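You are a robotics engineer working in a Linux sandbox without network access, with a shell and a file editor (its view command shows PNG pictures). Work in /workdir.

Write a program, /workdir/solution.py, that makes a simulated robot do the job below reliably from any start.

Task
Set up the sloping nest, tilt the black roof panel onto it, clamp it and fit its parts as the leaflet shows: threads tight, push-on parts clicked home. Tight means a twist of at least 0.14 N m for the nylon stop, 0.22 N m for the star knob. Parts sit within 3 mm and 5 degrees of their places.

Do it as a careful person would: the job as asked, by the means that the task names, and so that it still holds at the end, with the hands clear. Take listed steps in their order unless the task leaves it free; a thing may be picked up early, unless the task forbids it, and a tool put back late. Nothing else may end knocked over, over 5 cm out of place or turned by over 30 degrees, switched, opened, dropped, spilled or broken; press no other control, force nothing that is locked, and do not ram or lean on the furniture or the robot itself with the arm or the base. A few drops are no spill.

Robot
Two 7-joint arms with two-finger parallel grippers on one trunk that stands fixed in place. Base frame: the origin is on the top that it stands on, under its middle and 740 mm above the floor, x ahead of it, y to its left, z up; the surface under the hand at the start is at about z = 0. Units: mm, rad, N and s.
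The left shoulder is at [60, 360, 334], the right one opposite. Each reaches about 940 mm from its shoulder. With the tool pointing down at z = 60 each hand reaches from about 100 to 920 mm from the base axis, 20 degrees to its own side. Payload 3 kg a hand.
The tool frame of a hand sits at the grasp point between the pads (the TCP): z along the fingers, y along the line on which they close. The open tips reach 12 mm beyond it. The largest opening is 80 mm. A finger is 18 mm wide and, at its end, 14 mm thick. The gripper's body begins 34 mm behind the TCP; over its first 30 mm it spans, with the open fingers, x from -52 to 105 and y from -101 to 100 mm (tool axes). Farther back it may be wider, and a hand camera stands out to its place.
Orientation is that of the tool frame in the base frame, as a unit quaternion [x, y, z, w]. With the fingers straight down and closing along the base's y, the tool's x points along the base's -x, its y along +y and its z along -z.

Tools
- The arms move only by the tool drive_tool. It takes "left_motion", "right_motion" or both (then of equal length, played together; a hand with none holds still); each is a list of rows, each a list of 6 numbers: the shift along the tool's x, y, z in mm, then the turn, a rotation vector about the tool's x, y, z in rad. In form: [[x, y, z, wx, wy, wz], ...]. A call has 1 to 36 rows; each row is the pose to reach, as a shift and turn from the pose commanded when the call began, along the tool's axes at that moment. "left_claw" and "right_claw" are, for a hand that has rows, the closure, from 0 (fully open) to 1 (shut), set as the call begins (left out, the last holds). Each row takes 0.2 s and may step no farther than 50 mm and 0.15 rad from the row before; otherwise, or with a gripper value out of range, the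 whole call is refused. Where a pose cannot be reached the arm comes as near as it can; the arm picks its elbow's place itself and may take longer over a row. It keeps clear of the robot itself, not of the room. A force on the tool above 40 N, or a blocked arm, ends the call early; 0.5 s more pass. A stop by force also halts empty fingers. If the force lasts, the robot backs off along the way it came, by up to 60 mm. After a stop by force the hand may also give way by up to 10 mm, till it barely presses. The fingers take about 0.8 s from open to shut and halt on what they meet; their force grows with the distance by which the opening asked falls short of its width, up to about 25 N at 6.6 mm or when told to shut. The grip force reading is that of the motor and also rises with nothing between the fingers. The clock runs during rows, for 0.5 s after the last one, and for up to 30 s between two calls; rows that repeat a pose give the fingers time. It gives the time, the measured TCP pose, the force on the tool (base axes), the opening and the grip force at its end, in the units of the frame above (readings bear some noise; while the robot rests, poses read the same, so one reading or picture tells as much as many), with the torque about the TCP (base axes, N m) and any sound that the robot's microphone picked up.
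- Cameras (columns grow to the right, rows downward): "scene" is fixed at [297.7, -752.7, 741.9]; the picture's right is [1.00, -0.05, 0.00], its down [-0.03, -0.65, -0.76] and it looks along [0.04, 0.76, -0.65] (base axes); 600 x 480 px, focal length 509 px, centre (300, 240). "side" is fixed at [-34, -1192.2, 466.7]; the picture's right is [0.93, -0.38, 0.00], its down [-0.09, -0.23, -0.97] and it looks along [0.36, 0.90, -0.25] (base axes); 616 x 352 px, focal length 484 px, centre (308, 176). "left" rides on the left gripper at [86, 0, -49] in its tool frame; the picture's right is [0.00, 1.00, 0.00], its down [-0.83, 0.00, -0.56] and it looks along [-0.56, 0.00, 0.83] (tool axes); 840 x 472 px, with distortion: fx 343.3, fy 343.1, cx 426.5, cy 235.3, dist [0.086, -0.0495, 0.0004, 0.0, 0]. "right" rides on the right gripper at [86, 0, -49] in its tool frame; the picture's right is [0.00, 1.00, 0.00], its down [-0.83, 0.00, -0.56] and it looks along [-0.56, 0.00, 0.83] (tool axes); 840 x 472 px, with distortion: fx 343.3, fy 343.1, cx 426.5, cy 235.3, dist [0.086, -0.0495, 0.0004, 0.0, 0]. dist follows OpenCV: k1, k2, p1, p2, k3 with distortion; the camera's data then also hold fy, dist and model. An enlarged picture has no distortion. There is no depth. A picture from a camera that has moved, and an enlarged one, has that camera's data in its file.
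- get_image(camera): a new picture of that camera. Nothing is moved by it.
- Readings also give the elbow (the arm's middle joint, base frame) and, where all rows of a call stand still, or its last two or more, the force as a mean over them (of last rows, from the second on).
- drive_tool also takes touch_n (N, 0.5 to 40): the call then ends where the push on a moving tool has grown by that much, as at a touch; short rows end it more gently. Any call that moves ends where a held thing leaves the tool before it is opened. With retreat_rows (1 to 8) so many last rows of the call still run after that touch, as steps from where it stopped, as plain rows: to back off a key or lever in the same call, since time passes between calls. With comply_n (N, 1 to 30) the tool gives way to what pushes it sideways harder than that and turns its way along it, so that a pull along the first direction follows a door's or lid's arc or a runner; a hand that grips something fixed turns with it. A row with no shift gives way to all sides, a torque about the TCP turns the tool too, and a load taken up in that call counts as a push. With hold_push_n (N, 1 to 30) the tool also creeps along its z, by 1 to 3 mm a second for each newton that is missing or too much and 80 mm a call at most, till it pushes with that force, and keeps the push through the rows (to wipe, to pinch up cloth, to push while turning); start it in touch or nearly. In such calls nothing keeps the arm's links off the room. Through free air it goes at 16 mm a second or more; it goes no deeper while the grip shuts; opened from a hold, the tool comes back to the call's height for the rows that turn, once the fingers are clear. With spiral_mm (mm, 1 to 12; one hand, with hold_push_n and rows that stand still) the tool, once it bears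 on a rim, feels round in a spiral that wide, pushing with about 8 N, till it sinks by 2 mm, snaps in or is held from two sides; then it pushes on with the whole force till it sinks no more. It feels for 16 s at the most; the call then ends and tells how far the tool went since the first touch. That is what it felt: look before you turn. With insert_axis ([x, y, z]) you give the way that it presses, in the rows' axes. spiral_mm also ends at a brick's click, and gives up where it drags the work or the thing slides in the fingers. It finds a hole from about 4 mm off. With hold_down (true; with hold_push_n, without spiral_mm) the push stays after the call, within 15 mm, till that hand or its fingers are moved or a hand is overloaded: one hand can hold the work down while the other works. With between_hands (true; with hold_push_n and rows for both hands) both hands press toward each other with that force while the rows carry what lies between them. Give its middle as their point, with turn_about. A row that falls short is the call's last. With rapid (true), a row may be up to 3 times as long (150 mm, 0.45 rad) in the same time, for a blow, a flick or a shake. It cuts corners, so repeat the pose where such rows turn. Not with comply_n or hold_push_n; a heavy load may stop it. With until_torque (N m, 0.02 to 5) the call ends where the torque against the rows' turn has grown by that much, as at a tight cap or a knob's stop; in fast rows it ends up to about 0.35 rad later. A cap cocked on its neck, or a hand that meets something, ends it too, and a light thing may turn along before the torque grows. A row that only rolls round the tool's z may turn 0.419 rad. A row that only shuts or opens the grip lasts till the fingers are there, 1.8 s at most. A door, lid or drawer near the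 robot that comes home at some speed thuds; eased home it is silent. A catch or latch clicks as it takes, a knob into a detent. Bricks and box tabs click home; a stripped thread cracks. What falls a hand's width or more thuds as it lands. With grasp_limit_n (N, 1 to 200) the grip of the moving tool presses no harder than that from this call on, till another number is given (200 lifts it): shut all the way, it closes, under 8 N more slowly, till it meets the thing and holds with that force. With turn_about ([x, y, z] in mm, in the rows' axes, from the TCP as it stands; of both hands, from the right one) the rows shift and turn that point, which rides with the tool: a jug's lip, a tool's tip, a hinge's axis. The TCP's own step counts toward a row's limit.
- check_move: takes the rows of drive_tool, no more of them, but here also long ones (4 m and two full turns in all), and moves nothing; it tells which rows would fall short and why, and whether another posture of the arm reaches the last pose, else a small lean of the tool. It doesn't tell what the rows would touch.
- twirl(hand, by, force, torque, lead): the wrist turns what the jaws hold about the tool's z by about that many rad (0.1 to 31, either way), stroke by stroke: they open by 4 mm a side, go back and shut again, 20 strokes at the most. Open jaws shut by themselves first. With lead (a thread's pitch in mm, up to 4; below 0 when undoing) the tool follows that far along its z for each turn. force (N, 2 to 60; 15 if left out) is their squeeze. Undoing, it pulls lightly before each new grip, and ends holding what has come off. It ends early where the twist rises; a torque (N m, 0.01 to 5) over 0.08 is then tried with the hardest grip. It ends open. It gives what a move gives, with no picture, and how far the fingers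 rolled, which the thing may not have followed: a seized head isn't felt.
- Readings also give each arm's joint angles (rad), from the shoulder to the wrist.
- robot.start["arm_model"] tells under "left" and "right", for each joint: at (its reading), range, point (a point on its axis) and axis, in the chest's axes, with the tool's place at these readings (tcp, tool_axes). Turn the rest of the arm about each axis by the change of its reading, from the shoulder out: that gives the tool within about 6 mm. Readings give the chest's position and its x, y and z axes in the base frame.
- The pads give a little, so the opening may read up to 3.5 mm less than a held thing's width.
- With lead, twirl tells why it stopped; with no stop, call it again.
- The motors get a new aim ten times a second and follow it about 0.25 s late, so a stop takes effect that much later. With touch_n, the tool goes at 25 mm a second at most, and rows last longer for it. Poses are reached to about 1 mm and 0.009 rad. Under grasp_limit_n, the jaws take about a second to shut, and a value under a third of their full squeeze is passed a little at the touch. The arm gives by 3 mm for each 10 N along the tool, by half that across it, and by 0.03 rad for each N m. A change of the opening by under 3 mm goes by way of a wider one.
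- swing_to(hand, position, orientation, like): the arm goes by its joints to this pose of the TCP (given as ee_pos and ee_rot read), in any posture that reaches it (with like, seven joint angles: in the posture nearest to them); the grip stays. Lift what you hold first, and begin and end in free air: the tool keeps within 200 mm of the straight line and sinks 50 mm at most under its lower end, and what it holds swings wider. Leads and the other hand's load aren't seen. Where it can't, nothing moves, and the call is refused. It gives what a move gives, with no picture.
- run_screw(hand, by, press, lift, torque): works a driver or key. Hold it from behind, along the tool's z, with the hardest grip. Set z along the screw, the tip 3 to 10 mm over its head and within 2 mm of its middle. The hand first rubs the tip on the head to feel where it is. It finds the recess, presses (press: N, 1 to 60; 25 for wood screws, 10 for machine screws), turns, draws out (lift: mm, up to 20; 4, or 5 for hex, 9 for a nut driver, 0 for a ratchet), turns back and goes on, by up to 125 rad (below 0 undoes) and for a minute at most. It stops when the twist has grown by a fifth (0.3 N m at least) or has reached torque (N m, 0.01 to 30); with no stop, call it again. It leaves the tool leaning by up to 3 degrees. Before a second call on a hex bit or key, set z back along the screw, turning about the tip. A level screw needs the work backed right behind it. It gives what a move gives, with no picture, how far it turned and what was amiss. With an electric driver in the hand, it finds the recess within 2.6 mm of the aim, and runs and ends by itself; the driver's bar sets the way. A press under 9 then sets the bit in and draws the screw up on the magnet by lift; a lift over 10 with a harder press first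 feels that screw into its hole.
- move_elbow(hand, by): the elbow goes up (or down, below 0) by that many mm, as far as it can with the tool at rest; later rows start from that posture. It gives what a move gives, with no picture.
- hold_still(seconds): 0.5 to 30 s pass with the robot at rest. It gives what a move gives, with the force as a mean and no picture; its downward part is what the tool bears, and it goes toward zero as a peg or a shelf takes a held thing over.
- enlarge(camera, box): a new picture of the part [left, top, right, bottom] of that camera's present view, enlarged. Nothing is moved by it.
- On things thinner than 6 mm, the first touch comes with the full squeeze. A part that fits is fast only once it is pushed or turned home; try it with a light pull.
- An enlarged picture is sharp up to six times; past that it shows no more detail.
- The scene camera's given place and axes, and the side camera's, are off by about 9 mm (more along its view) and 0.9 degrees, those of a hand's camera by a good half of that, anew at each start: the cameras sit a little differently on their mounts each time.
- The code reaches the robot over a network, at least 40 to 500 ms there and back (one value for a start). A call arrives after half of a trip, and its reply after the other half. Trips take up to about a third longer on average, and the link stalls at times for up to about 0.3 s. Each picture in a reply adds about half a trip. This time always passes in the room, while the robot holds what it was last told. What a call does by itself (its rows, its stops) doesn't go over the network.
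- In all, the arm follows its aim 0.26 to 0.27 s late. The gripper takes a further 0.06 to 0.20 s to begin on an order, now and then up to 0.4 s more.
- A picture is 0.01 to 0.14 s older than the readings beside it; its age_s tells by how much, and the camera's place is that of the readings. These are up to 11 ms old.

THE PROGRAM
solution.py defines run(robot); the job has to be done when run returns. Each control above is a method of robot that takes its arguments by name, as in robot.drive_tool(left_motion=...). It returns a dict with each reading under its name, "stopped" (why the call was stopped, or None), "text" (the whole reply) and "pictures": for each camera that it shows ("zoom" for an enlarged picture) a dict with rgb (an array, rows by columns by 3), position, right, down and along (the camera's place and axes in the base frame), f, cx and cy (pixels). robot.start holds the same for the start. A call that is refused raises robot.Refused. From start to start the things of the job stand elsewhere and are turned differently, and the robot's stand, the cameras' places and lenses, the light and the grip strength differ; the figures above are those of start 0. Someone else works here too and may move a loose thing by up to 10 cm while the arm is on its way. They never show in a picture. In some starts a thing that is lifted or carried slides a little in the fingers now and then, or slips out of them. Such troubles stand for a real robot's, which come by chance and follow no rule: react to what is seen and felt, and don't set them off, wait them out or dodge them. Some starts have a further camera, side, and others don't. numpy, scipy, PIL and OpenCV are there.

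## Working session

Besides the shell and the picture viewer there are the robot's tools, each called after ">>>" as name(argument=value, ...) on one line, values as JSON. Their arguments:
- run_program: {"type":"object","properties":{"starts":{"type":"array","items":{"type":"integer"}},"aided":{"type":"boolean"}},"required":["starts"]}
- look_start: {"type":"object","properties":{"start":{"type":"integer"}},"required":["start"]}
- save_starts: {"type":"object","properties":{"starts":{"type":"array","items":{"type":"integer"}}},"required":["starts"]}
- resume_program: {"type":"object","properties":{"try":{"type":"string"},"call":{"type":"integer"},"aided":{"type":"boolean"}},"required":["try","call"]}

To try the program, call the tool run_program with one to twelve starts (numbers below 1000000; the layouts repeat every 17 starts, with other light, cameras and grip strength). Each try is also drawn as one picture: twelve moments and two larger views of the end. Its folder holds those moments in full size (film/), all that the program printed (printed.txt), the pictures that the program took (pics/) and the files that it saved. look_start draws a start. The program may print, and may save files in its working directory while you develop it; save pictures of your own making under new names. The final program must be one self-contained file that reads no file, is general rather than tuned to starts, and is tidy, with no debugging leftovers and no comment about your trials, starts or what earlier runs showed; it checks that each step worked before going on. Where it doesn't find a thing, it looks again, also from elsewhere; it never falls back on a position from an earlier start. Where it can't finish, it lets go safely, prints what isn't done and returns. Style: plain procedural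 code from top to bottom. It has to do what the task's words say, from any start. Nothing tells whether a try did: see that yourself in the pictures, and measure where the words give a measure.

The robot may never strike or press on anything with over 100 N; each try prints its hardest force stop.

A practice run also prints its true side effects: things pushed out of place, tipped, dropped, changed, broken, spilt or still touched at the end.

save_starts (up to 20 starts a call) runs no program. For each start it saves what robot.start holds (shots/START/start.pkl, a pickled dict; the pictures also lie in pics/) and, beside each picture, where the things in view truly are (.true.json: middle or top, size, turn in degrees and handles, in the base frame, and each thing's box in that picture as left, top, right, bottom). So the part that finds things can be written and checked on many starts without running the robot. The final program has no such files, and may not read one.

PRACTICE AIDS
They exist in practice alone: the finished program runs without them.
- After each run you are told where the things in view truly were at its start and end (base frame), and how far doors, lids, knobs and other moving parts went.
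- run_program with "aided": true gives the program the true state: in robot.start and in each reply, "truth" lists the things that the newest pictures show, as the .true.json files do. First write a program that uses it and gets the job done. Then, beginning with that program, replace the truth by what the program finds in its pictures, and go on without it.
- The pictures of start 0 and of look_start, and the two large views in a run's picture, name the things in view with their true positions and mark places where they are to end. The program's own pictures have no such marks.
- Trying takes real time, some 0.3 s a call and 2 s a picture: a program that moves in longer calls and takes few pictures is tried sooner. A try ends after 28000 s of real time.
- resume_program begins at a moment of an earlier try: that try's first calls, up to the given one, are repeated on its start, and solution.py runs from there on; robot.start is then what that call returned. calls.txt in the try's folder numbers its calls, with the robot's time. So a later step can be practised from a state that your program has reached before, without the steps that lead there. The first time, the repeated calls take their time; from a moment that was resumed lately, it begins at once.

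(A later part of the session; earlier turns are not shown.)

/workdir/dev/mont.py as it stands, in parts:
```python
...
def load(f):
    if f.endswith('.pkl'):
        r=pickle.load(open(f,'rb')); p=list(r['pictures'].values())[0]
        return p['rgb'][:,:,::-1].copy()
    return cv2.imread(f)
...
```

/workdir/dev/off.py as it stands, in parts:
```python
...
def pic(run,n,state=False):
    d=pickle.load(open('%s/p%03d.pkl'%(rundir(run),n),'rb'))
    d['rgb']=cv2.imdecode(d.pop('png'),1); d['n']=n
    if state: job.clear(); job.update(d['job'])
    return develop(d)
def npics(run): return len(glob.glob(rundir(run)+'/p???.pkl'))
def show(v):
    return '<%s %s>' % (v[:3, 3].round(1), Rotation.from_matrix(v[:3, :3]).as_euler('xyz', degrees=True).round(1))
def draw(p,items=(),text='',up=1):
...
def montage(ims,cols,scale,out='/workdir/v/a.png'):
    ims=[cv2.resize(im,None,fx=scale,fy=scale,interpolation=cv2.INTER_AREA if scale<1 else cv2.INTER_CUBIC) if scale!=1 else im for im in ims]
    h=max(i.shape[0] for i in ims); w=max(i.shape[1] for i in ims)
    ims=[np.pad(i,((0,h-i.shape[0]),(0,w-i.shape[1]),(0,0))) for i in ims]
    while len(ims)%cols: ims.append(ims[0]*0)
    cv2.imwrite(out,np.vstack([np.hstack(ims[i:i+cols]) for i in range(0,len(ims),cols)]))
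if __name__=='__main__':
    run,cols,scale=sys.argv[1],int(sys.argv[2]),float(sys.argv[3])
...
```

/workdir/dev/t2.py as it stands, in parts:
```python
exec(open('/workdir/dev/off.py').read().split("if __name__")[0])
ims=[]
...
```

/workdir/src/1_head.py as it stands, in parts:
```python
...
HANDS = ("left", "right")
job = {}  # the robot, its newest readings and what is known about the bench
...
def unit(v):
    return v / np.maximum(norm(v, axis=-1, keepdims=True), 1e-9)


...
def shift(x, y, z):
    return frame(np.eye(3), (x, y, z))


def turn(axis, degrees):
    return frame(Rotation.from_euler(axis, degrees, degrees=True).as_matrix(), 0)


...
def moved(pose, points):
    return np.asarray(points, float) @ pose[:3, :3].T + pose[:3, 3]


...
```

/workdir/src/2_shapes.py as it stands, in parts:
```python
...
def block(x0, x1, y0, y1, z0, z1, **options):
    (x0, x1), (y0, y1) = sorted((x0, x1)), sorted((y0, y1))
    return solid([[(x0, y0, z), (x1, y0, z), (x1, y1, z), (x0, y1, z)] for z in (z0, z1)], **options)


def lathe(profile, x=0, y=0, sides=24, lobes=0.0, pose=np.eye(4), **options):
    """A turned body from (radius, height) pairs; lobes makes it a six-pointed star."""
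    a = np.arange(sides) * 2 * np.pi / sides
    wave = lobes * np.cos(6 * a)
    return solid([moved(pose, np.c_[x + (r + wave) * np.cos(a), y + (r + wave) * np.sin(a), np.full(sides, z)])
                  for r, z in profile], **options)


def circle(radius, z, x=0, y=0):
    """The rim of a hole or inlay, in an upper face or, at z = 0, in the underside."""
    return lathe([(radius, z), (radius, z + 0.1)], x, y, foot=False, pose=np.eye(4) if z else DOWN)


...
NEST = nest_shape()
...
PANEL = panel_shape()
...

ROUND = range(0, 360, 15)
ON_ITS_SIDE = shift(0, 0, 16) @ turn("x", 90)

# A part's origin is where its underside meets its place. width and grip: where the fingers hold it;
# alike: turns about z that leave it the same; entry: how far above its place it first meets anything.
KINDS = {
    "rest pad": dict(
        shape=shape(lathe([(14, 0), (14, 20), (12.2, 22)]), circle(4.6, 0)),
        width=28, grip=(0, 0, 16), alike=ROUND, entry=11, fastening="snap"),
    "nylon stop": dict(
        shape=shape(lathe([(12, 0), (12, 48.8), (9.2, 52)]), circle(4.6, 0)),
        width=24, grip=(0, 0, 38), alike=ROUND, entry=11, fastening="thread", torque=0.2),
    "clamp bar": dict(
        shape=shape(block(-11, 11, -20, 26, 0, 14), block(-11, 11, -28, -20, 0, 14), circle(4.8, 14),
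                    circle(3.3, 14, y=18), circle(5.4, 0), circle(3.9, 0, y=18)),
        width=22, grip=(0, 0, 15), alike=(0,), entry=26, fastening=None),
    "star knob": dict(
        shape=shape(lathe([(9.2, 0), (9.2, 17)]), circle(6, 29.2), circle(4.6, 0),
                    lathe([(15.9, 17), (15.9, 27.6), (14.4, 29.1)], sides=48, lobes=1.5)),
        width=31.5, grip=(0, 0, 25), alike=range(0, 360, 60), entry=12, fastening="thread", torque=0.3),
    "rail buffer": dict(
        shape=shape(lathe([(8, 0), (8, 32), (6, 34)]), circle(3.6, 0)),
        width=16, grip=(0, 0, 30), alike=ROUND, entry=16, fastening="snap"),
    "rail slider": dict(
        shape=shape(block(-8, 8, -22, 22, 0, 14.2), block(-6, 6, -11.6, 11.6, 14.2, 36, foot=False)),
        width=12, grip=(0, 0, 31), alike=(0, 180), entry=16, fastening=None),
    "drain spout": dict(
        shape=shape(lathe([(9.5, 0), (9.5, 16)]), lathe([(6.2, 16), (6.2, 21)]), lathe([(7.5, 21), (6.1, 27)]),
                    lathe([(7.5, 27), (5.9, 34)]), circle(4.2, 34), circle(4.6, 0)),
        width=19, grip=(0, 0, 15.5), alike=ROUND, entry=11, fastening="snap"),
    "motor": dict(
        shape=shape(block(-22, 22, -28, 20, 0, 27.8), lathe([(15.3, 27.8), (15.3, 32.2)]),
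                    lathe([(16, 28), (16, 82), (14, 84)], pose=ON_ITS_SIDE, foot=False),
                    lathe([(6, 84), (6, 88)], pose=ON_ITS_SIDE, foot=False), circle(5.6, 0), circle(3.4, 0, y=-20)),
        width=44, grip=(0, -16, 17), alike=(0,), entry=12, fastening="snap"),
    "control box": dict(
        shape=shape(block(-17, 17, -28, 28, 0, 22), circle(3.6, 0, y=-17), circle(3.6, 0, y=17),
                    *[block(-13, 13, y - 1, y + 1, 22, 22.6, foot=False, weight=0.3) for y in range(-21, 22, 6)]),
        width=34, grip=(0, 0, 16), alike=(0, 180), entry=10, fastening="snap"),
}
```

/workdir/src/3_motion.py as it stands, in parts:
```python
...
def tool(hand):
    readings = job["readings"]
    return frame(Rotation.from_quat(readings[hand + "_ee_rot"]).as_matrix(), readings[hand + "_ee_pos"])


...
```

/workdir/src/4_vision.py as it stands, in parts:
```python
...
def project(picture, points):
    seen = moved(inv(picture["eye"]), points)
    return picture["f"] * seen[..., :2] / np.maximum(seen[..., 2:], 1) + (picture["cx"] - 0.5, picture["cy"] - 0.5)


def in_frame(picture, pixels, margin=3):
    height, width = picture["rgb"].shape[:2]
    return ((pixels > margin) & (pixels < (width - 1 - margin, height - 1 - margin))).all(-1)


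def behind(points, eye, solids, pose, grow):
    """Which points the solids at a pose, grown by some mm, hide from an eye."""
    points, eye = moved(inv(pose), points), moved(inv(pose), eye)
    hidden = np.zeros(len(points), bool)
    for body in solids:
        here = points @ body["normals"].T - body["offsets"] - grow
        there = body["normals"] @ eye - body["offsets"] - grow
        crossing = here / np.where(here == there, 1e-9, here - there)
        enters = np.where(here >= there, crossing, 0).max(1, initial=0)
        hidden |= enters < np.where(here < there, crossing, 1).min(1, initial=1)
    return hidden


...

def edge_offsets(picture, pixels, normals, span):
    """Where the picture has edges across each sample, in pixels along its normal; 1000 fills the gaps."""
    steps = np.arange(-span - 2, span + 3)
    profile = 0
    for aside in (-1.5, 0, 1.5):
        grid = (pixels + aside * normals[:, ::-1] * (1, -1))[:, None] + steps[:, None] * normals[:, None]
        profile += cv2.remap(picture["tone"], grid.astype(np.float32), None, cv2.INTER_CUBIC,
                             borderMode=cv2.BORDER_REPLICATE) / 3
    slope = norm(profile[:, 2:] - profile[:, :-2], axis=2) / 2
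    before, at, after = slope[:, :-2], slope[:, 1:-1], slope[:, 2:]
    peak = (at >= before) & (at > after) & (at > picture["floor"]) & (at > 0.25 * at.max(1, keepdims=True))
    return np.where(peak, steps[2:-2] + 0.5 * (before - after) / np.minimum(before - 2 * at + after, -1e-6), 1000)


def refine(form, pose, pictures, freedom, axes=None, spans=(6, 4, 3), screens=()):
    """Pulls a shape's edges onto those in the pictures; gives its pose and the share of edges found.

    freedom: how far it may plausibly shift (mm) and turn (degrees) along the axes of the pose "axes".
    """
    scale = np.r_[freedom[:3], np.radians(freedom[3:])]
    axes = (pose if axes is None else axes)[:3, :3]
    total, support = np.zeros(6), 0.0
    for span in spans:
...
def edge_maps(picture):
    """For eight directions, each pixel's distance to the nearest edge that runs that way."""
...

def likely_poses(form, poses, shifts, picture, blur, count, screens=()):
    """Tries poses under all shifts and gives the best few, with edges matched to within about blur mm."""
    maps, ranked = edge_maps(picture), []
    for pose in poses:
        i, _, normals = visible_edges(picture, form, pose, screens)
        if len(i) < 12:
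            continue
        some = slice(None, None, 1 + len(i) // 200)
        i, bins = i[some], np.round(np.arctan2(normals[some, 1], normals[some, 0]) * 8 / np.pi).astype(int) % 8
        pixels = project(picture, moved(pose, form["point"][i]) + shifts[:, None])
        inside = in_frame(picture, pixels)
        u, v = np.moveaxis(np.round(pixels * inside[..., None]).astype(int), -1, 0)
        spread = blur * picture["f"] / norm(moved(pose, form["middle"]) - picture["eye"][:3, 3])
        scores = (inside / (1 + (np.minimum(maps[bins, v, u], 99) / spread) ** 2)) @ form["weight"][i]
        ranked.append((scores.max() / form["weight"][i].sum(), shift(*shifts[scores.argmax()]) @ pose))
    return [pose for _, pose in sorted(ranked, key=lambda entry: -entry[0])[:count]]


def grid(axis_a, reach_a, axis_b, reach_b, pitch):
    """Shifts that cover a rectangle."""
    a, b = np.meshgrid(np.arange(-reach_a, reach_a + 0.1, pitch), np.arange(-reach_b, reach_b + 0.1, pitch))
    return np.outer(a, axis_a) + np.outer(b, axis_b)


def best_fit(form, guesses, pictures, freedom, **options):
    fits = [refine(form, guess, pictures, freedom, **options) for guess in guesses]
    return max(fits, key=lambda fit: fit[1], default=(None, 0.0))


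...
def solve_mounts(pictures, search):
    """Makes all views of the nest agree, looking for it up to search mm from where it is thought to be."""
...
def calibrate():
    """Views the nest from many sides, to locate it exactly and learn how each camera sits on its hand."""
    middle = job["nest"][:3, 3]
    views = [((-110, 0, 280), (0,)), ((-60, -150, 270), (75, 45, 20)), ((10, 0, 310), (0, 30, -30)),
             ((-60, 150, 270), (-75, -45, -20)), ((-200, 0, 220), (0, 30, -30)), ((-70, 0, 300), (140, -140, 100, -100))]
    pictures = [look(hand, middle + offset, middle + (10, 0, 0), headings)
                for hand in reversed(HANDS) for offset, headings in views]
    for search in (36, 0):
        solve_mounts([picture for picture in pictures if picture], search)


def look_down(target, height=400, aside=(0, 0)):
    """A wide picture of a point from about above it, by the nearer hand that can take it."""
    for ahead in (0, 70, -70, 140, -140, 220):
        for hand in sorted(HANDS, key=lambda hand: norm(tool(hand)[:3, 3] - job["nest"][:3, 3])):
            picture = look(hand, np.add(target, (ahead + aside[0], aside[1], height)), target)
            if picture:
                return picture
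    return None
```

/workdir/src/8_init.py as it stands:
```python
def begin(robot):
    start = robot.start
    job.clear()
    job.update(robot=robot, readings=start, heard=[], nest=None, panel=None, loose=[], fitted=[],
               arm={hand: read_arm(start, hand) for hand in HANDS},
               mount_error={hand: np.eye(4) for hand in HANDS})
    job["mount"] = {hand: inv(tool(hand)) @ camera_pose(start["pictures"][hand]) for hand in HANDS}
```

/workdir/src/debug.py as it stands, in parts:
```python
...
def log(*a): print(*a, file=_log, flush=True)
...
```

View /workdir/v/a.png

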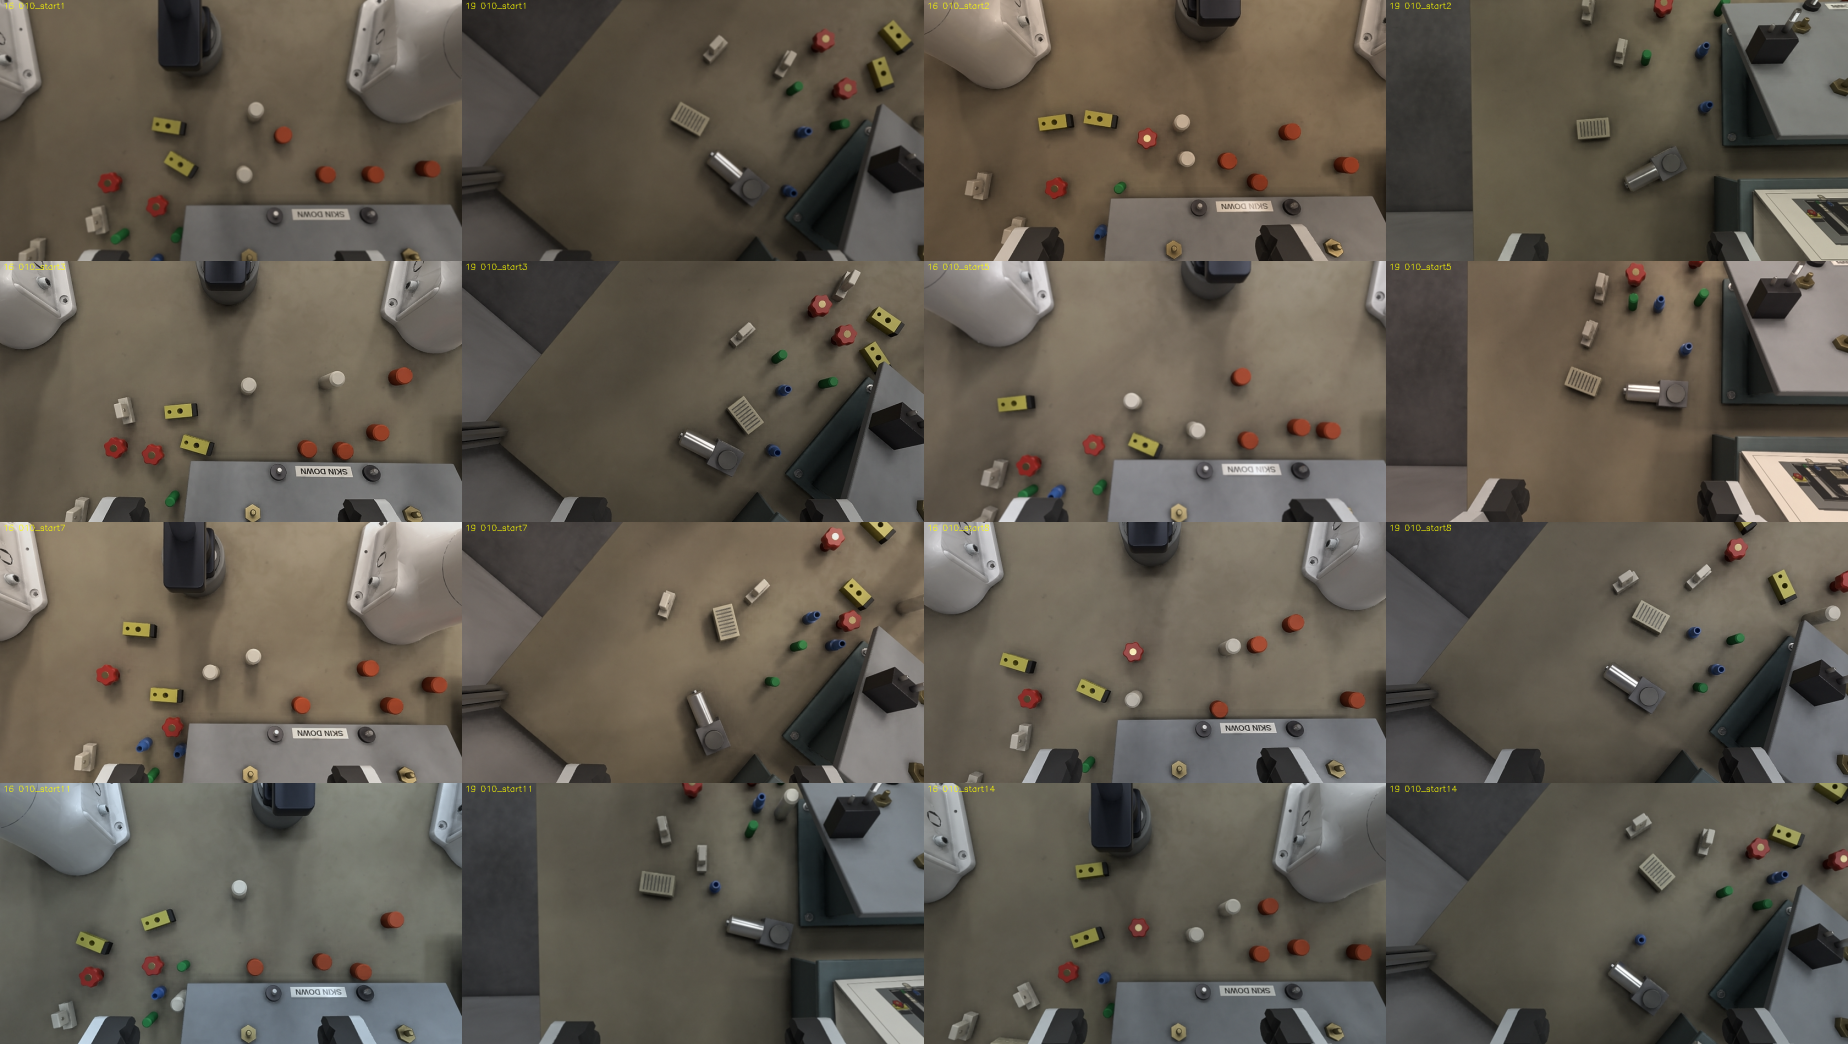

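```bash
cd /workdir && cat >> dev/off.py <<'EOF'
EOF
python - <<'EOF'
s=open('/workdir/dev/off.py').read()
s=s.replace("if __name__=='__main__':",'''def truth(start):
    out={}
    for f in glob.glob('/workdir/shots/%d/pics/*.true.json'%(start%17)):
        for t in json.load(open(f))['things']: out[(t['name'],tuple(t['centre']))]=t
    return list(out.values())
if __name__=='__main__':''')
open('/workdir/dev/off.py','w').write(s)
EOF
cat > dev/t3.py <<'EOF'
exec(open('/workdir/dev/off.py').read().split("if __name__")[0])
from collections import defaultdict
S=defaultdict(list)
def feat(rgb,ref):
    l=np.log(rgb+8.)-np.log(ref+8.)
    return np.stack([l[...,0]-l[...,1],l[...,2]-l[...,1],l.max(-1)],-1)
for s in (1,2,3,5,7,8,11,14):
    r='010_start%d'%s; n=npics(r)
    for k in range(n-4,n+1):
        p=pic(r,k,True)
        im=cv2.GaussianBlur(p['rgb'].astype(np.float32),(0,0),1.5)
        pts=grid((1,0,0),300,(0,1,0),500,15)+(job['nest'][0,3]-20,job['nest'][1,3]-100,0)
        px=project(p,pts); ok=in_frame(p,px)&~behind(pts,p['eye'][:3,3],NEST['solids'][:1],job['nest'],10)
        u,v=px[ok].round().astype(int).T
        ref=np.median(im[v,u],0)
        S['table']+=list(feat(im[v,u],ref)[::10])
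        for t in truth(s):
            if t['name'] not in KINDS: continue
            c=np.array(t['centre']); c[2]=t['foot_top_z'][1]
            off={'clamp bar':8,'star knob':10.5,'drain spout':5.5}.get(t['name'],0)
            a=np.radians(t['yaw']+90)
            q=np.array([c+off*sg*np.array([np.cos(a),np.sin(a),0]) for sg in (1,-1)])
            px=project(p,q)
            if in_frame(p,px).all() and not behind(q,p['eye'][:3,3],NEST['solids'],job['nest'],3).any() and not behind(q,p['eye'][:3,3],p['fingers'],p['tool'],3).any():
                u,v=px.round().astype(int).T
                S[t['name']]+=list(feat(im[v,u],ref))
        q=moved(job['nest'],[(-70,0,0)]); px=project(p,q)
        if in_frame(p,px).all() and not behind(q,p['eye'][:3,3],p['fingers'],p['tool'],3).any():
            u,v=px.round().astype(int).T; S['nest']+=list(feat(im[v,u],ref))
for k,v in S.items():
    v=np.array(v); print(k.ljust(12),len(v),*[np.percentile(v[:,i],(1,10,50,90,99)) for i in range(3)])
print({t['name']:t['size'] for s in range(17) for t in truth(s)})
EOF
python dev/t3.py
```

```text
table        3546 [-0.22 -0.04 -0.    0.01  0.5 ] [-0.34 -0.01  0.    0.08  0.16] [-0.92 -0.35  0.01  0.18  0.59]
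clamp bar    122 [-0.06 -0.05 -0.04 -0.03 -0.03] [-0.59 -0.56 -0.48 -0.39 -0.36] [0.33 0.36 0.42 0.55 0.66]
rest pad     136 [0.61 0.62 0.65 0.68 0.69] [-0.28 -0.26 -0.22 -0.18 -0.16] [0.2  0.22 0.28 0.34 0.42]
nylon stop   98 [-0.06 -0.06 -0.05 -0.04 -0.03] [0.07 0.07 0.08 0.1  0.11] [0.53 0.61 0.67 0.76 0.86]
rail slider  104 [-0.06 -0.05 -0.04 -0.03 -0.03] [0.06 0.07 0.08 0.09 0.09] [0.29 0.44 0.6  0.77 0.9 ]
star knob    118 [0.45 0.56 0.79 0.95 1.02] [0.02 0.05 0.09 0.11 0.12] [0.06 0.16 0.25 0.41 0.49]
rail buffer  90 [-0.99 -0.96 -0.85 -0.76 -0.74] [-0.41 -0.41 -0.37 -0.33 -0.31] [-0.27 -0.03  0.11  0.26  0.31]
drain spout  38 [-0.48 -0.41 -0.25 -0.16 -0.1 ] [0.22 0.33 0.45 0.57 0.62] [-0.08 -0.03  0.16  0.37  0.43]
nest         1 [-0.11 -0.11 -0.11 -0.11 -0.11] [0.16 0.16 0.16 0.16 0.16] [0.43 0.43 0.43 0.43 0.43]
{'black roof panel': [320.0, 210.0, 21.0], 'clamp bar': [54.0, 22.0, 14.0], 'rail slider': [16.0, 44.0, 36.0], 'rest pad': [28.0, 28.0, 22.0], 'nylon stop': [24.0, 24.0, 52.0], 'star knob': [35.0, 32.0, 29.0], 'rail buffer': [16.0, 16.0, 34.0], 'drain spout': [19.0, 19.0, 34.0]}
```

```bash
cd /workdir && python - <<'EOF'
s=open('src/2_shapes.py').read()
i=s.index('ROUND = ')
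s=s[:i]+'''ROUND = range(0, 360, 15)

# A part's origin is where its underside meets its place; the fingers close along its x.
#   colour: hue, its spread, and the least and most saturation, against the grey of the nest
#   width, grip: how wide it is where the fingers hold it, and where that is
#   alike: the turns about z that leave it the same
#   entry: how far above its place it first meets anything
KINDS = {
    "rest pad": dict(
        shape=shape(lathe([(14, 0), (14, 20), (12.2, 22)]), circle(4.6, 0)),
        colour=(-26, 11, 0.35, 3), width=28, grip=(0, 0, 16), alike=ROUND, entry=11, fastening="snap"),
    "nylon stop": dict(
        shape=shape(lathe([(12, 0), (12, 48.8), (9.2, 52)]), circle(4.6, 0)),
        colour=(-55, 70, 0.02, 0.24), width=24, grip=(0, 0, 38), alike=ROUND, entry=11, fastening="thread",
        torque=0.2),
    "clamp bar": dict(
        shape=shape(block(-11, 11, -20, 26, 0, 14), block(-11, 11, -28, -20, 0, 14), circle(4.8, 14),
                    circle(3.3, 14, y=18), circle(5.4, 0), circle(3.9, 0, y=18)),
        colour=(-84, 14, 0.3, 3), width=22, grip=(0, 0, 15), alike=(0,), entry=26, fastening=None),
    "star knob": dict(
        shape=shape(lathe([(9.2, 0), (9.2, 17)]), circle(6, 29.2), circle(4.6, 0),
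                    lathe([(15.9, 17), (15.9, 27.6), (14.4, 29.1)], sides=48, lobes=-1.5)),
        colour=(-3, 12, 0.3, 3), width=31.5, grip=(0, 0, 25), alike=range(0, 360, 60), entry=12, fastening="thread",
        torque=0.3),
    "rail buffer": dict(
        shape=shape(lathe([(8, 0), (8, 32), (6, 34)]), circle(3.6, 0)),
        colour=(-144, 25, 0.3, 3), width=16, grip=(0, 0, 30), alike=ROUND, entry=16, fastening="snap"),
    "rail slider": dict(
        shape=shape(block(-8, 8, -22, 22, 0, 14.2), block(-6, 6, -11.6, 11.6, 14.2, 36, foot=False)),
        colour=(-55, 70, 0.02, 0.24), width=12, grip=(0, 0, 31), alike=(0, 180), entry=16, fastening=None),
    "drain spout": dict(
        shape=shape(lathe([(9.5, 0), (9.5, 16)]), lathe([(6.2, 16), (6.2, 21)]), lathe([(7.5, 21), (6.1, 27)]),
                    lathe([(7.5, 27), (5.9, 34)]), circle(4.2, 34), circle(4.6, 0)),
        colour=(125, 35, 0.15, 3), width=19, grip=(0, 0, 15.5), alike=ROUND, entry=11, fastening="snap"),
    "motor": dict(
        shape=shape(block(-22, 22, -28, 20, 0, 27.8), lathe([(15.3, 27.8), (15.3, 32.2)]),
                    lathe([(16, 28), (16, 82), (14, 84)], pose=shift(0, 0, 16) @ turn("x", 90), foot=False),
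                    lathe([(6, 84), (6, 88)], pose=shift(0, 0, 16) @ turn("x", 90), foot=False),
                    circle(5.6, 0), circle(3.4, 0, y=-20)),
        colour=(0, 180, 0, 0.13), width=44, grip=(0, -16, 17), alike=(0,), entry=12, fastening="snap"),
    "control box": dict(
        shape=shape(block(-17, 17, -28, 28, 0, 22), circle(3.6, 0, y=-17), circle(3.6, 0, y=17),
                    *[block(-13, 13, y - 1, y + 1, 22, 22.6, foot=False, weight=0.3) for y in range(-21, 22, 6)]),
        colour=(-58, 35, 0.08, 0.35), width=34, grip=(0, 0, 16), alike=(0, 180), entry=10, fastening="snap"),
}

# The leaflet's steps on the nest and on the panel: each part with its place there.
NEST_STEPS = ([("rest pad", shift(x, y, 5.8)) for x in (60, -60) for y in (110, -110)]
              + [("nylon stop", shift(-117.7, y, 5.8)) for y in (70, -70)])
CLAMP_STEPS = ([("clamp bar", turn("z", side) @ shift(0, 176, 35.1)) for side in (0, 180)]
               + [("star knob", shift(0, y, 49.1)) for y in (176, -176)])
PANEL_STEPS = ([("rail buffer", shift(-74, y, 6)) for y in (110, -110)]
               + [("rail slider", shift(-43.4, y, 6) @ turn("z", 90)) for y in (110, -110)]
               + [("drain spout", shift(-72, y, 6)) for y in (66, -66)]
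               + [("motor", shift(47, 36, 6)), ("control box", shift(-33, 0, 6))])


'''
open('src/2_shapes.py','w').write(s)

s=open('src/4_vision.py').read()
s=s.replace('''    return [pose for _, pose in sorted(ranked, key=lambda entry: -entry[0])[:count]]''','''    return [pose for score, pose in sorted(ranked, key=lambda entry: -entry[0])[:count] if score > least]''')
s=s.replace("def likely_poses(form, poses, shifts, picture, blur, count, screens=()):","def likely_poses(form, poses, shifts, picture, blur, count, screens=(), least=0.0):")
s=s.replace('''    for search in (36, 0):
        solve_mounts([picture for picture in pictures if picture], search)
''','''    pictures = [picture for picture in pictures if picture]
    for search in (36, 0):
        solve_mounts(pictures, search)
    plate = moved(job["nest"], grid((1, 0, 0), 60, (0, 1, 0), 60, 10))
    for hand in HANDS:
        greys = [sample(picture, picture["rgb"], plate) for picture in pictures if picture["hand"] == hand]
        job["grey"][hand] = np.median(np.concatenate(greys), 0)
''')
s=s.replace('''def behind(points''','''def sample(picture, layer, points):
    """What a layer of a picture holds where points appear in it."""
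    u, v = np.clip(np.round(project(picture, points)), 0, np.subtract(layer.shape[1::-1], 1)).astype(int).T
    return layer[v, u]


def behind(points''')
s=s.replace('''        for hand in sorted(HANDS, key=lambda hand: norm(tool(hand)[:3, 3] - job["nest"][:3, 3])):
''','''        for hand in sorted(HANDS, key=lambda hand: effort(hand, target)):
''')
open('src/4_vision.py','w').write(s)
s=open('src/3_motion.py').read()
s+='''def effort(hand, point):
    """How far a point is from a hand and from its shoulder, for choosing between the hands."""
    return 0.3 * norm(tool(hand)[:3, 3] - point) + max(450, norm((job["arm"][hand]["point"][0] - point)[:2]))


'''
open('src/3_motion.py','w').write(s)
s=open('src/8_init.py').read()
s=s.replace("fitted=[],","fitted=[], grey={},")
open('src/8_init.py','w').write(s)
EOF
cat > src/5_parts.py <<'EOF'
# ---------------------------------------------------------------- finding the parts

def middle_of(part):
    return moved(part["pose"], KINDS[part["kind"]]["shape"]["middle"])


def screens_at(point, ignored=None):
    """The known things that may hide something at a point."""
    screens = [(NEST["solids"], job["nest"], -0.5)]
    if job["panel"] is not None:
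        screens.append((PANEL["solids"], job["panel"], -0.5))
    screens += [(KINDS[part["kind"]]["shape"]["solids"], part["pose"], 0.5)
                for part in job["loose"] + job["fitted"] if part is not ignored]
    near = [([body for body in solids if norm(moved(pose, body["point"]) - point, axis=1).min() < 70], pose, grow)
            for solids, pose, grow in screens]
    return [(NEST["solids"][:1], job["nest"], -0.5)] + [screen for screen in near if screen[0]]


def in_sight(picture, points, screens):
    seen = in_frame(picture, project(picture, points))
    for screen in [(picture["fingers"], picture["tool"], 1.0), *screens]:
        seen[seen] = ~behind(points[seen], picture["eye"][:3, 3], *screen)
    return seen


def tinted(picture, kind):
    """Which pixels have the colour of a kind of part."""
    if kind not in picture:
        level = np.log((cv2.GaussianBlur(picture["rgb"].astype(np.float32), (0, 0), 1.5) + 8)
                       / (job["grey"][picture["hand"]] + 8))
        chroma = level[..., 0] - level[..., 1] + 1j * (level[..., 2] - level[..., 1])
        hue, spread, least, most = KINDS[kind]["colour"]
        picture[kind] = np.float32((np.abs((np.angle(chroma, deg=True) - hue + 180) % 360 - 180) <= spread)
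                                   & (np.abs(chroma) >= least) & (np.abs(chroma) <= most))
    return picture[kind]


def fit_part(kind, guesses, pictures, freedom, axes, screens):
    """The best pose of a part near some guesses, and how well its edges and its colour match there (0 to 1)."""
    form = KINDS[kind]["shape"]
    pose, support = best_fit(form, guesses, pictures, freedom, axes=axes, screens=screens)
    if support == 0:
        return None, 0.0
    inner = moved(pose, 0.7 * form["cloud"] + 0.3 * form["middle"])
    tints = np.concatenate([sample(picture, tinted(picture, kind), inner[in_sight(picture, inner, screens)])
                            for picture in pictures])
    return pose, support * min(1.0, 2 * tints.sum() / max(len(tints), 0.3 * len(inner)))


def attitudes(kind, fallen):
    """The ways a part can rest with its middle over the origin of a surface: upright, or else fallen over."""
    form, alike = KINDS[kind]["shape"], KINDS[kind]["alike"]
    tips = [np.eye(4)]
    if fallen:
        tips = [turn("x", 180), turn("y", 90)]
        if len(alike) <= 2:
            tips += [turn("y", -90), turn("x", 90), turn("x", -90)]
        if kind == "star knob":
            tips += [turn("y", 69)]
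    poses = []
    for tip in tips:
        x, y, _ = moved(tip, form["middle"])
        rest = shift(-x, -y, -moved(tip, form["point"])[:, 2].min()) @ tip
        headings = range(0, 360 // len(alike) if abs(tip[2, 2]) > 0.99 else 360, 15)
        poses.append([turn("z", heading) @ rest for heading in headings])
    return poses


def sightings(kind, poses, surface, cells, pictures):
    """Where on a surface the pictures show a part in one of some poses, with how well each matches."""
    form = KINDS[kind]["shape"]
    size = norm(form["cloud"] - form["middle"], axis=1).max()
    middles = moved(surface, cells + moved(poses[0], form["middle"]))
    slant, promising = [], []
    for picture in pictures:
        sight = picture["eye"][:3, 3] - middles
        seen = in_sight(picture, middles, screens_at(np.zeros(3))[:1]) & in_frame(picture, project(picture, middles), 15)
        slant.append(np.where(seen, -unit(sight) @ surface[:3, 2], np.inf))
        maps = edge_maps(picture)
        to_corner = sample(picture, np.maximum(maps[:4], maps[4:]).min(0), middles) * norm(sight, axis=1) / picture["f"]
        promising.append(seen & (to_corner < min(size, 20))
                         & (sample(picture, cv2.blur(tinted(picture, kind), (15, 15)), middles) > 0.35))
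    slant = np.array(slant)
    chosen = np.flatnonzero(np.array(promising)[slant.argmin(0), np.arange(len(cells))])
    tiles = np.floor(cells[chosen] / 48) @ (1000, 1, 0)
    found = []
    for tile in np.unique(tiles):
        i = chosen[tiles == tile]
        centre = i[len(i) // 2]
        views = [pictures[k] for k in np.argsort(slant[:, centre])[:2] if slant[k, centre] < 0]
        screens = screens_at(middles[centre])
        guesses = likely_poses(form, [surface @ shift(*cells[centre]) @ pose for pose in poses],
                               middles[i] - middles[centre], views[0], 2.5, 3, screens[:1], least=0.5)
        pose, match = fit_part(kind, guesses, views, (5, 5, 0.02, 0.02, 0.02, 10), surface, screens)
        found.append(dict(kind=kind, pose=pose, match=match))
    return found


def missing():
    """The kinds of the parts whose whereabouts are not known, once for each part."""
    kinds = [kind for kind, _ in NEST_STEPS + CLAMP_STEPS + PANEL_STEPS]
    for part in job["loose"] + job["fitted"]:
        kinds.remove(part["kind"])
    return kinds


def discover(pictures, fallen=False):
    """Adds to the loose parts those missing ones that the pictures show."""
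    bench = shift(*job["nest"][:2, 3], 0), grid((1, 0, 0), 440, (0, 1, 0), 720, 3)
    found = [part for kind in sorted(set(missing())) for poses in attitudes(kind, fallen)
             for part in sightings(kind, poses, *bench, pictures)]
    job["found"] = found
    for part in sorted(found, key=lambda part: -part["match"]):
        if part["match"] > 0.5 and part["kind"] in missing() and all(
                norm(moved(known["pose"], KINDS[known["kind"]]["shape"]["cloud"]) - middle_of(part), axis=1).min() > 7
                and norm(middle_of(known) - middle_of(part)) > 16 for known in job["loose"] + job["fitted"]):
            job["loose"].append(part)


EOF
cat > dev/t4.py <<'EOF'
exec(open('/workdir/dev/off.py').read().split("if __name__")[0])
import time
def setup(r):
    n=npics(r); ps=[pic(r,k,True) for k in range(n-4,n+1)]
    cal=[pic(r,k) for k in range(2,14)]
    for p in cal: p['eye']=p['given']@job['mount_error'][p['hand']]
    plate = moved(job["nest"], grid((1, 0, 0), 60, (0, 1, 0), 60, 10)); job['grey']={}
    for hand in HANDS: job['grey'][hand]=np.median(np.concatenate([sample(p,p['rgb'],plate) for p in cal if p['hand']==hand]),0)
    return ps
if __name__=='__main__':
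  for s in map(int,sys.argv[1:]):
    ps=setup('010_start%d'%s)
    t=time.time(); discover(ps); print('start',s,'%.1fs'%(time.time()-t),'missing',missing(),len(job['found']))
    out=[]
    for part in job['loose']:
        m=middle_of(part); tt=[t for t in truth(s) if t['name']==part['kind']]
        d=min([norm(m[:2]-t['centre'][:2]) for t in tt],default=-1)
        out.append('%s %.2f %.0f'%(part['kind'].split()[-1],part['match'],d))
    print('  ',' | '.join(sorted(out)))
    rej=[p for p in job['found'] if p['match']>0.35 and not any(p['kind']==k['kind'] and norm(middle_of(p)-middle_of(k))<25 for k in job['loose'])]
    print('   rej',[(p['kind'],round(float(p['match']),2),middle_of(p)[:2].round().tolist()) for p in sorted(rej,key=lambda p:-p['match'])[:4]])
    pickle.dump({k:v for k,v in job.items() if k!='found'},open('/workdir/dev/job%d.pkl'%s,'wb'))
  montage([draw(p,[(KINDS[q['kind']]['shape'],q['pose']) for q in job['loose']]) for p in ps[1:]],2,1)
EOF
python dev/t4.py 2 3 5 7 8 11 14 1
```

```text
start 2 16.7s missing [] 704
   bar 0.84 1 | bar 0.87 1 | box 0.92 -1 | buffer 0.85 1 | buffer 0.91 1 | knob 0.81 0 | knob 0.91 1 | motor 0.74 -1 | pad 0.78 1 | pad 0.78 1 | pad 0.81 1 | pad 0.82 1 | slider 0.78 0 | slider 0.80 1 | spout 0.71 99 | spout 0.77 1 | stop 0.73 1 | stop 0.76 1
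   rej [('rail slider', 0.65, [396.0, 332.0]), ('rail slider', 0.6, [600.0, -108.0]), ('rail slider', 0.6, [641.0, 51.0]), ('rail slider', 0.58, [515.0, -385.0])]
start 3 19.1s missing [] 660
   bar 0.89 0 | bar 0.97 1 | box 0.83 -1 | buffer 0.81 1 | buffer 0.86 0 | knob 0.75 0 | knob 0.81 0 | motor 0.78 -1 | pad 0.70 0 | pad 0.75 0 | pad 0.78 1 | pad 0.81 0 | slider 0.77 1 | slider 0.78 1 | spout 0.74 1 | spout 0.76 103 | stop 0.74 1 | stop 0.80 1
   rej [('rail slider', 0.61, [401.0, 439.0]), ('rail slider', 0.61, [608.0, -204.0]), ('rail slider', 0.59, [289.0, 588.0]), ('rail slider', 0.58, [522.0, -154.0])]
start 5 17.2s missing ['drain spout'] 663
   bar 0.76 0 | bar 0.85 1 | box 0.90 -1 | buffer 0.80 1 | buffer 0.82 1 | knob 0.75 1 | knob 0.75 1 | motor 0.54 -1 | pad 0.71 1 | pad 0.72 0 | pad 0.74 1 | pad 0.75 1 | slider 0.70 1 | slider 0.70 1 | spout 0.72 1 | stop 0.72 1 | stop 0.74 0
   rej [('rail slider', 0.65, [646.0, 54.0]), ('rail slider', 0.56, [646.0, 31.0]), ('rail slider', 0.51, [308.0, 452.0]), ('rail slider', 0.51, [513.0, -382.0])]
start 7 19.1s missing [] 711
   bar 0.84 1 | bar 0.95 0 | box 0.85 -1 | buffer 0.87 0 | buffer 0.87 1 | knob 0.78 0 | knob 0.80 1 | motor 0.78 -1 | pad 0.80 0 | pad 0.82 0 | pad 0.85 1 | pad 0.85 1 | slider 0.68 198 | slider 0.86 0 | spout 0.70 62 | spout 0.73 0 | stop 0.77 1 | stop 0.82 1
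   rej [('rail slider', 0.68, [450.0, -292.0]), ('nylon stop', 0.55, [543.0, -154.0]), ('rail slider', 0.55, [201.0, 485.0]), ('rail slider', 0.52, [24.0, 453.0])]
start 8 20.1s missing [] 703
   bar 0.88 0 | bar 0.99 1 | box 0.90 -1 | buffer 0.88 0 | buffer 0.91 0 | knob 0.84 1 | knob 0.86 0 | motor 0.53 -1 | pad 0.65 1 | pad 0.79 1 | pad 0.82 0 | pad 0.85 0 | slider 0.73 1 | slider 0.76 1 | spout 0.76 75 | spout 0.77 1 | stop 0.76 0 | stop 0.79 1
   rej [('rail slider', 0.65, [395.0, 433.0]), ('rail slider', 0.59, [60.0, 438.0]), ('rail slider', 0.59, [567.0, -183.0]), ('rail slider', 0.56, [61.0, 437.0])]
start 11 19.6s missing ['nylon stop'] 680
   bar 0.90 0 | bar 0.99 0 | box 0.82 -1 | buffer 0.84 0 | buffer 0.88 0 | knob 0.73 1 | knob 0.80 1 | motor 0.77 -1 | pad 0.77 0 | pad 0.77 0 | pad 0.81 0 | pad 0.86 1 | slider 0.67 1 | slider 0.71 0 | spout 0.62 158 | spout 0.73 0 | stop 0.79 0
   rej [('rail slider', 0.58, [471.0, -383.0]), ('rail slider', 0.57, [471.0, -386.0]), ('rail slider', 0.57, [-4.0, 309.0]), ('rail slider', 0.54, [482.0, -382.0])]
start 14 17.2s missing [] 674
   bar 0.89 1 | bar 0.94 1 | box 0.93 -1 | buffer 0.78 1 | buffer 0.85 1 | knob 0.77 1 | knob 0.81 1 | motor 0.74 -1 | pad 0.77 1 | pad 0.78 1 | pad 0.82 1 | pad 0.85 1 | slider 0.81 1 | slider 0.88 1 | spout 0.66 260 | spout 0.68 0 | stop 0.74 0 | stop 0.77 1
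   rej [('rail slider', 0.66, [350.0, 489.0]), ('rail slider', 0.63, [349.0, 484.0]), ('rail slider', 0.58, [391.0, -183.0]), ('rail slider', 0.58, [546.0, -70.0])]
start 1 18.6s missing [] 633
   bar 0.72 1 | bar 0.82 1 | box 0.96 -1 | buffer 0.73 1 | buffer 0.79 1 | knob 0.72 0 | knob 0.76 1 | motor 0.66 -1 | pad 0.64 0 | pad 0.67 1 | pad 0.69 0 | pad 0.72 0 | slider 0.68 1 | slider 0.75 0 | spout 0.62 1 | spout 0.63 100 | stop 0.66 1 | stop 0.69 1
   rej [('rail slider', 0.56, [201.0, 485.0]), ('nylon stop', 0.53, [473.0, -209.0]), ('rail slider', 0.53, [472.0, -223.0]), ('rail slider', 0.53, [201.0, 652.0])]
```

```bash
cd /workdir && cat > dev/t5.py <<'EOF'
exec(open('/workdir/dev/t4.py').read().split("if __name__=='__main__':\n  for")[0])
ims=[]
for s,ks in ((5,(2,3)),(11,(1,2)),(14,(3,4))):
    ps=setup('010_start%d'%s); job.update(pickle.load(open('/workdir/dev/job%d.pkl'%s,'rb')))
    ims+=[draw(ps[k],[(KINDS[q['kind']]['shape'],q['pose']) for q in job['loose']]) for k in ks]
montage(ims,2,1)
EOF
python dev/t5.py
```

```text
(no output)
```

View /workdir/v/a.png

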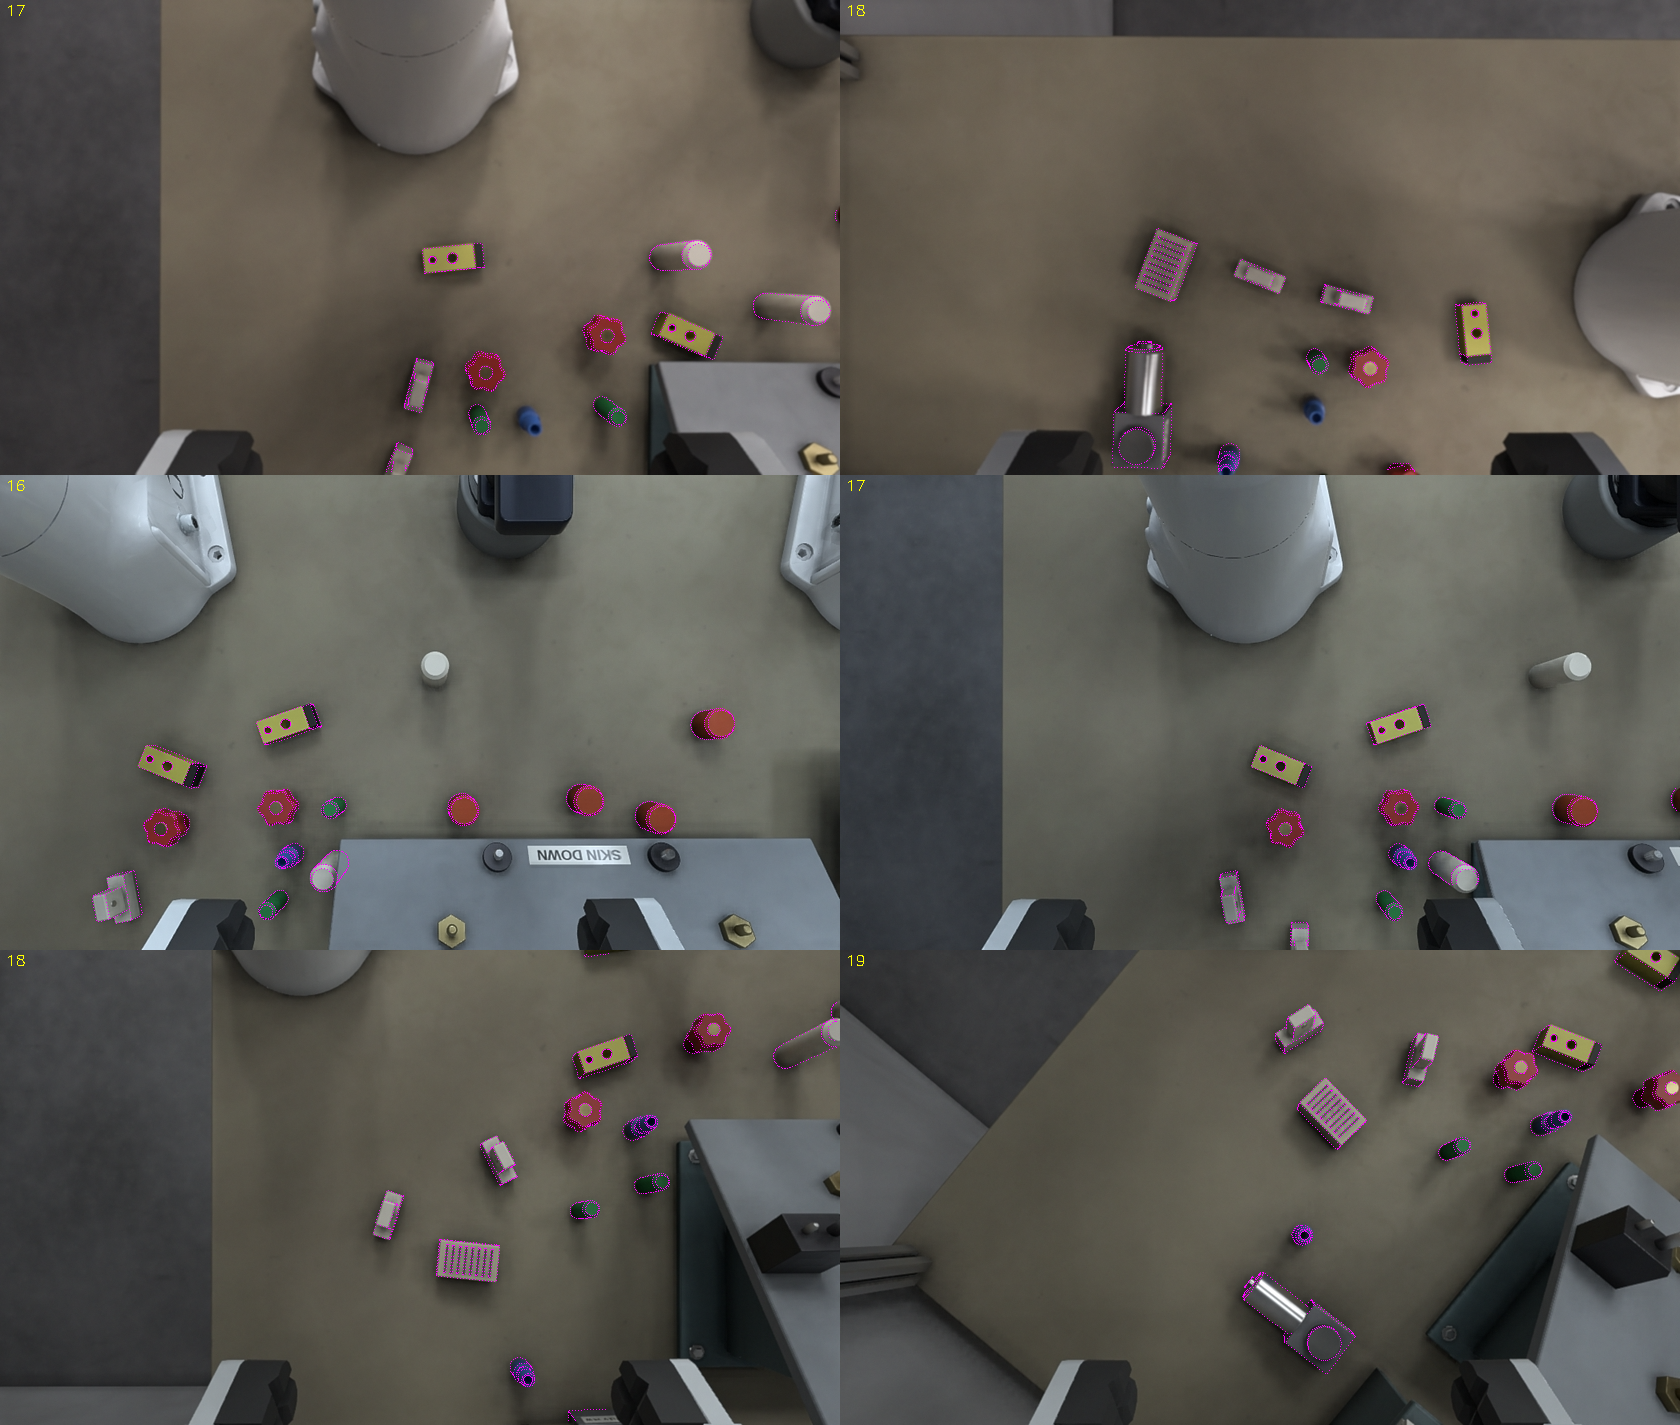

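```bash
cd /workdir && python - <<'EOF'
s=open('src/4_vision.py').read()
a=s.index('def edge_offsets'); b=s.index('def refine')
s=s[:a]+'''def edge_offsets(picture, pixels, normals, span):
    """Where the picture has edges across each sample, in pixels along its normal; 1000 fills the gaps."""
    steps = np.arange(-span - 2, span + 3)
    spots = pixels[:, None] + steps[:, None] * normals[:, None]
    left, centre, right = (cv2.remap(picture["tone"], np.float32(spots + aside * normals[:, None, ::-1] * (1, -1)), None,
                                     cv2.INTER_CUBIC, borderMode=cv2.BORDER_REPLICATE) for aside in (-1.5, 0, 1.5))
    profile = (left + centre + right) / 3
    slope = norm(profile[:, 2:] - profile[:, :-2], axis=2) / 2
    before, at, after = slope[:, :-2], slope[:, 1:-1], slope[:, 2:]
    peak = ((at >= before) & (at > after) & (at > picture["floor"]) & (at > 0.25 * at.max(1, keepdims=True))
            & (norm(right - left, axis=2)[:, 2:-2] / 3 < 0.55 * at))
    return np.where(peak, steps[2:-2] + 0.5 * (before - after) / np.minimum(before - 2 * at + after, -1e-6), 1000)


'''+s[b:]
open('src/4_vision.py','w').write(s)
EOF
cat > dev/t5.py <<'EOF'
exec(open('/workdir/dev/t4.py').read().split("if __name__=='__main__':\n  for")[0])
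for s,kind,xy in ((5,'drain spout',(376,-257)),(11,'nylon stop',(164,-72))):
    ps=setup('010_start%d'%s)
    form=KINDS[kind]['shape']
    for p in ps:
        m=np.array([[*xy,form['middle'][2]]])
        if in_sight(p,m,[])[0]:
            maps=edge_maps(p)
            print(p['n'],p['floor'],unit(p['eye'][:3,3]-m)[0,2],sample(p,np.maximum(maps[:4],maps[4:]).min(0),m),sample(p,cv2.blur(tinted(p,kind),(15,15)),m),[len(likely_poses(form,[shift(*xy,0)],grid((1,0,0),12,(0,1,0),12,3),p,2.5,1,least=l)) for l in (.3,.4,.5,.6,.7,.8)], fit_part(kind,likely_poses(form,[shift(*xy,0)],grid((1,0,0),12,(0,1,0),12,3),p,2.5,1),[p],(5,5,.02,.02,.02,10),np.eye(4),[])[1])
    print([(middle_of(q),q['match']) for q in sightings(kind,attitudes(kind,False)[0],shift(*job['nest'][:2,3],0),grid((1,0,0),440,(0,1,0),720,3),ps) if q['match']>0.3])
EOF
python dev/t5.py
```

```text
17 1.424953 0.9146867007179975 [6.14] [0.88] [1, 1, 1, 1, 0, 0] 0.3950784637574456
18 1.2157972 0.9445640745209811 [3.82] [0.98] [1, 1, 1, 1, 1, 0] 0.4944507215258035
19 1.4155736 0.8951191699873626 [3.82] [0.85] [1, 1, 1, 1, 1, 0] 0.5327476590704247
[(array([ 451.89, -207.17,   17.1 ]), np.float64(0.594532439038824))]
15 1.2957811 0.8143929059180963 [5.73] [1.] [1, 1, 1, 1, 1, 0] 0.7795036373564402
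16 1.4020746 0.9815587737569422 [6.56] [1.] [1, 1, 1, 1, 1, 1] 0.7088973531693884
17 1.497112 0.8054534186978656 [6.14] [1.] [1, 1, 1, 1, 1, 0] 0.7892585982807236
[(array([ 43.47, 287.72,  26.05]), np.float64(0.3060941791990283)), (array([162.82, -71.93,  26.05]), np.float64(0.6723356539482044)), (array([ 346.2 , -168.27,   26.05]), np.float64(0.7527994405225715))]
```

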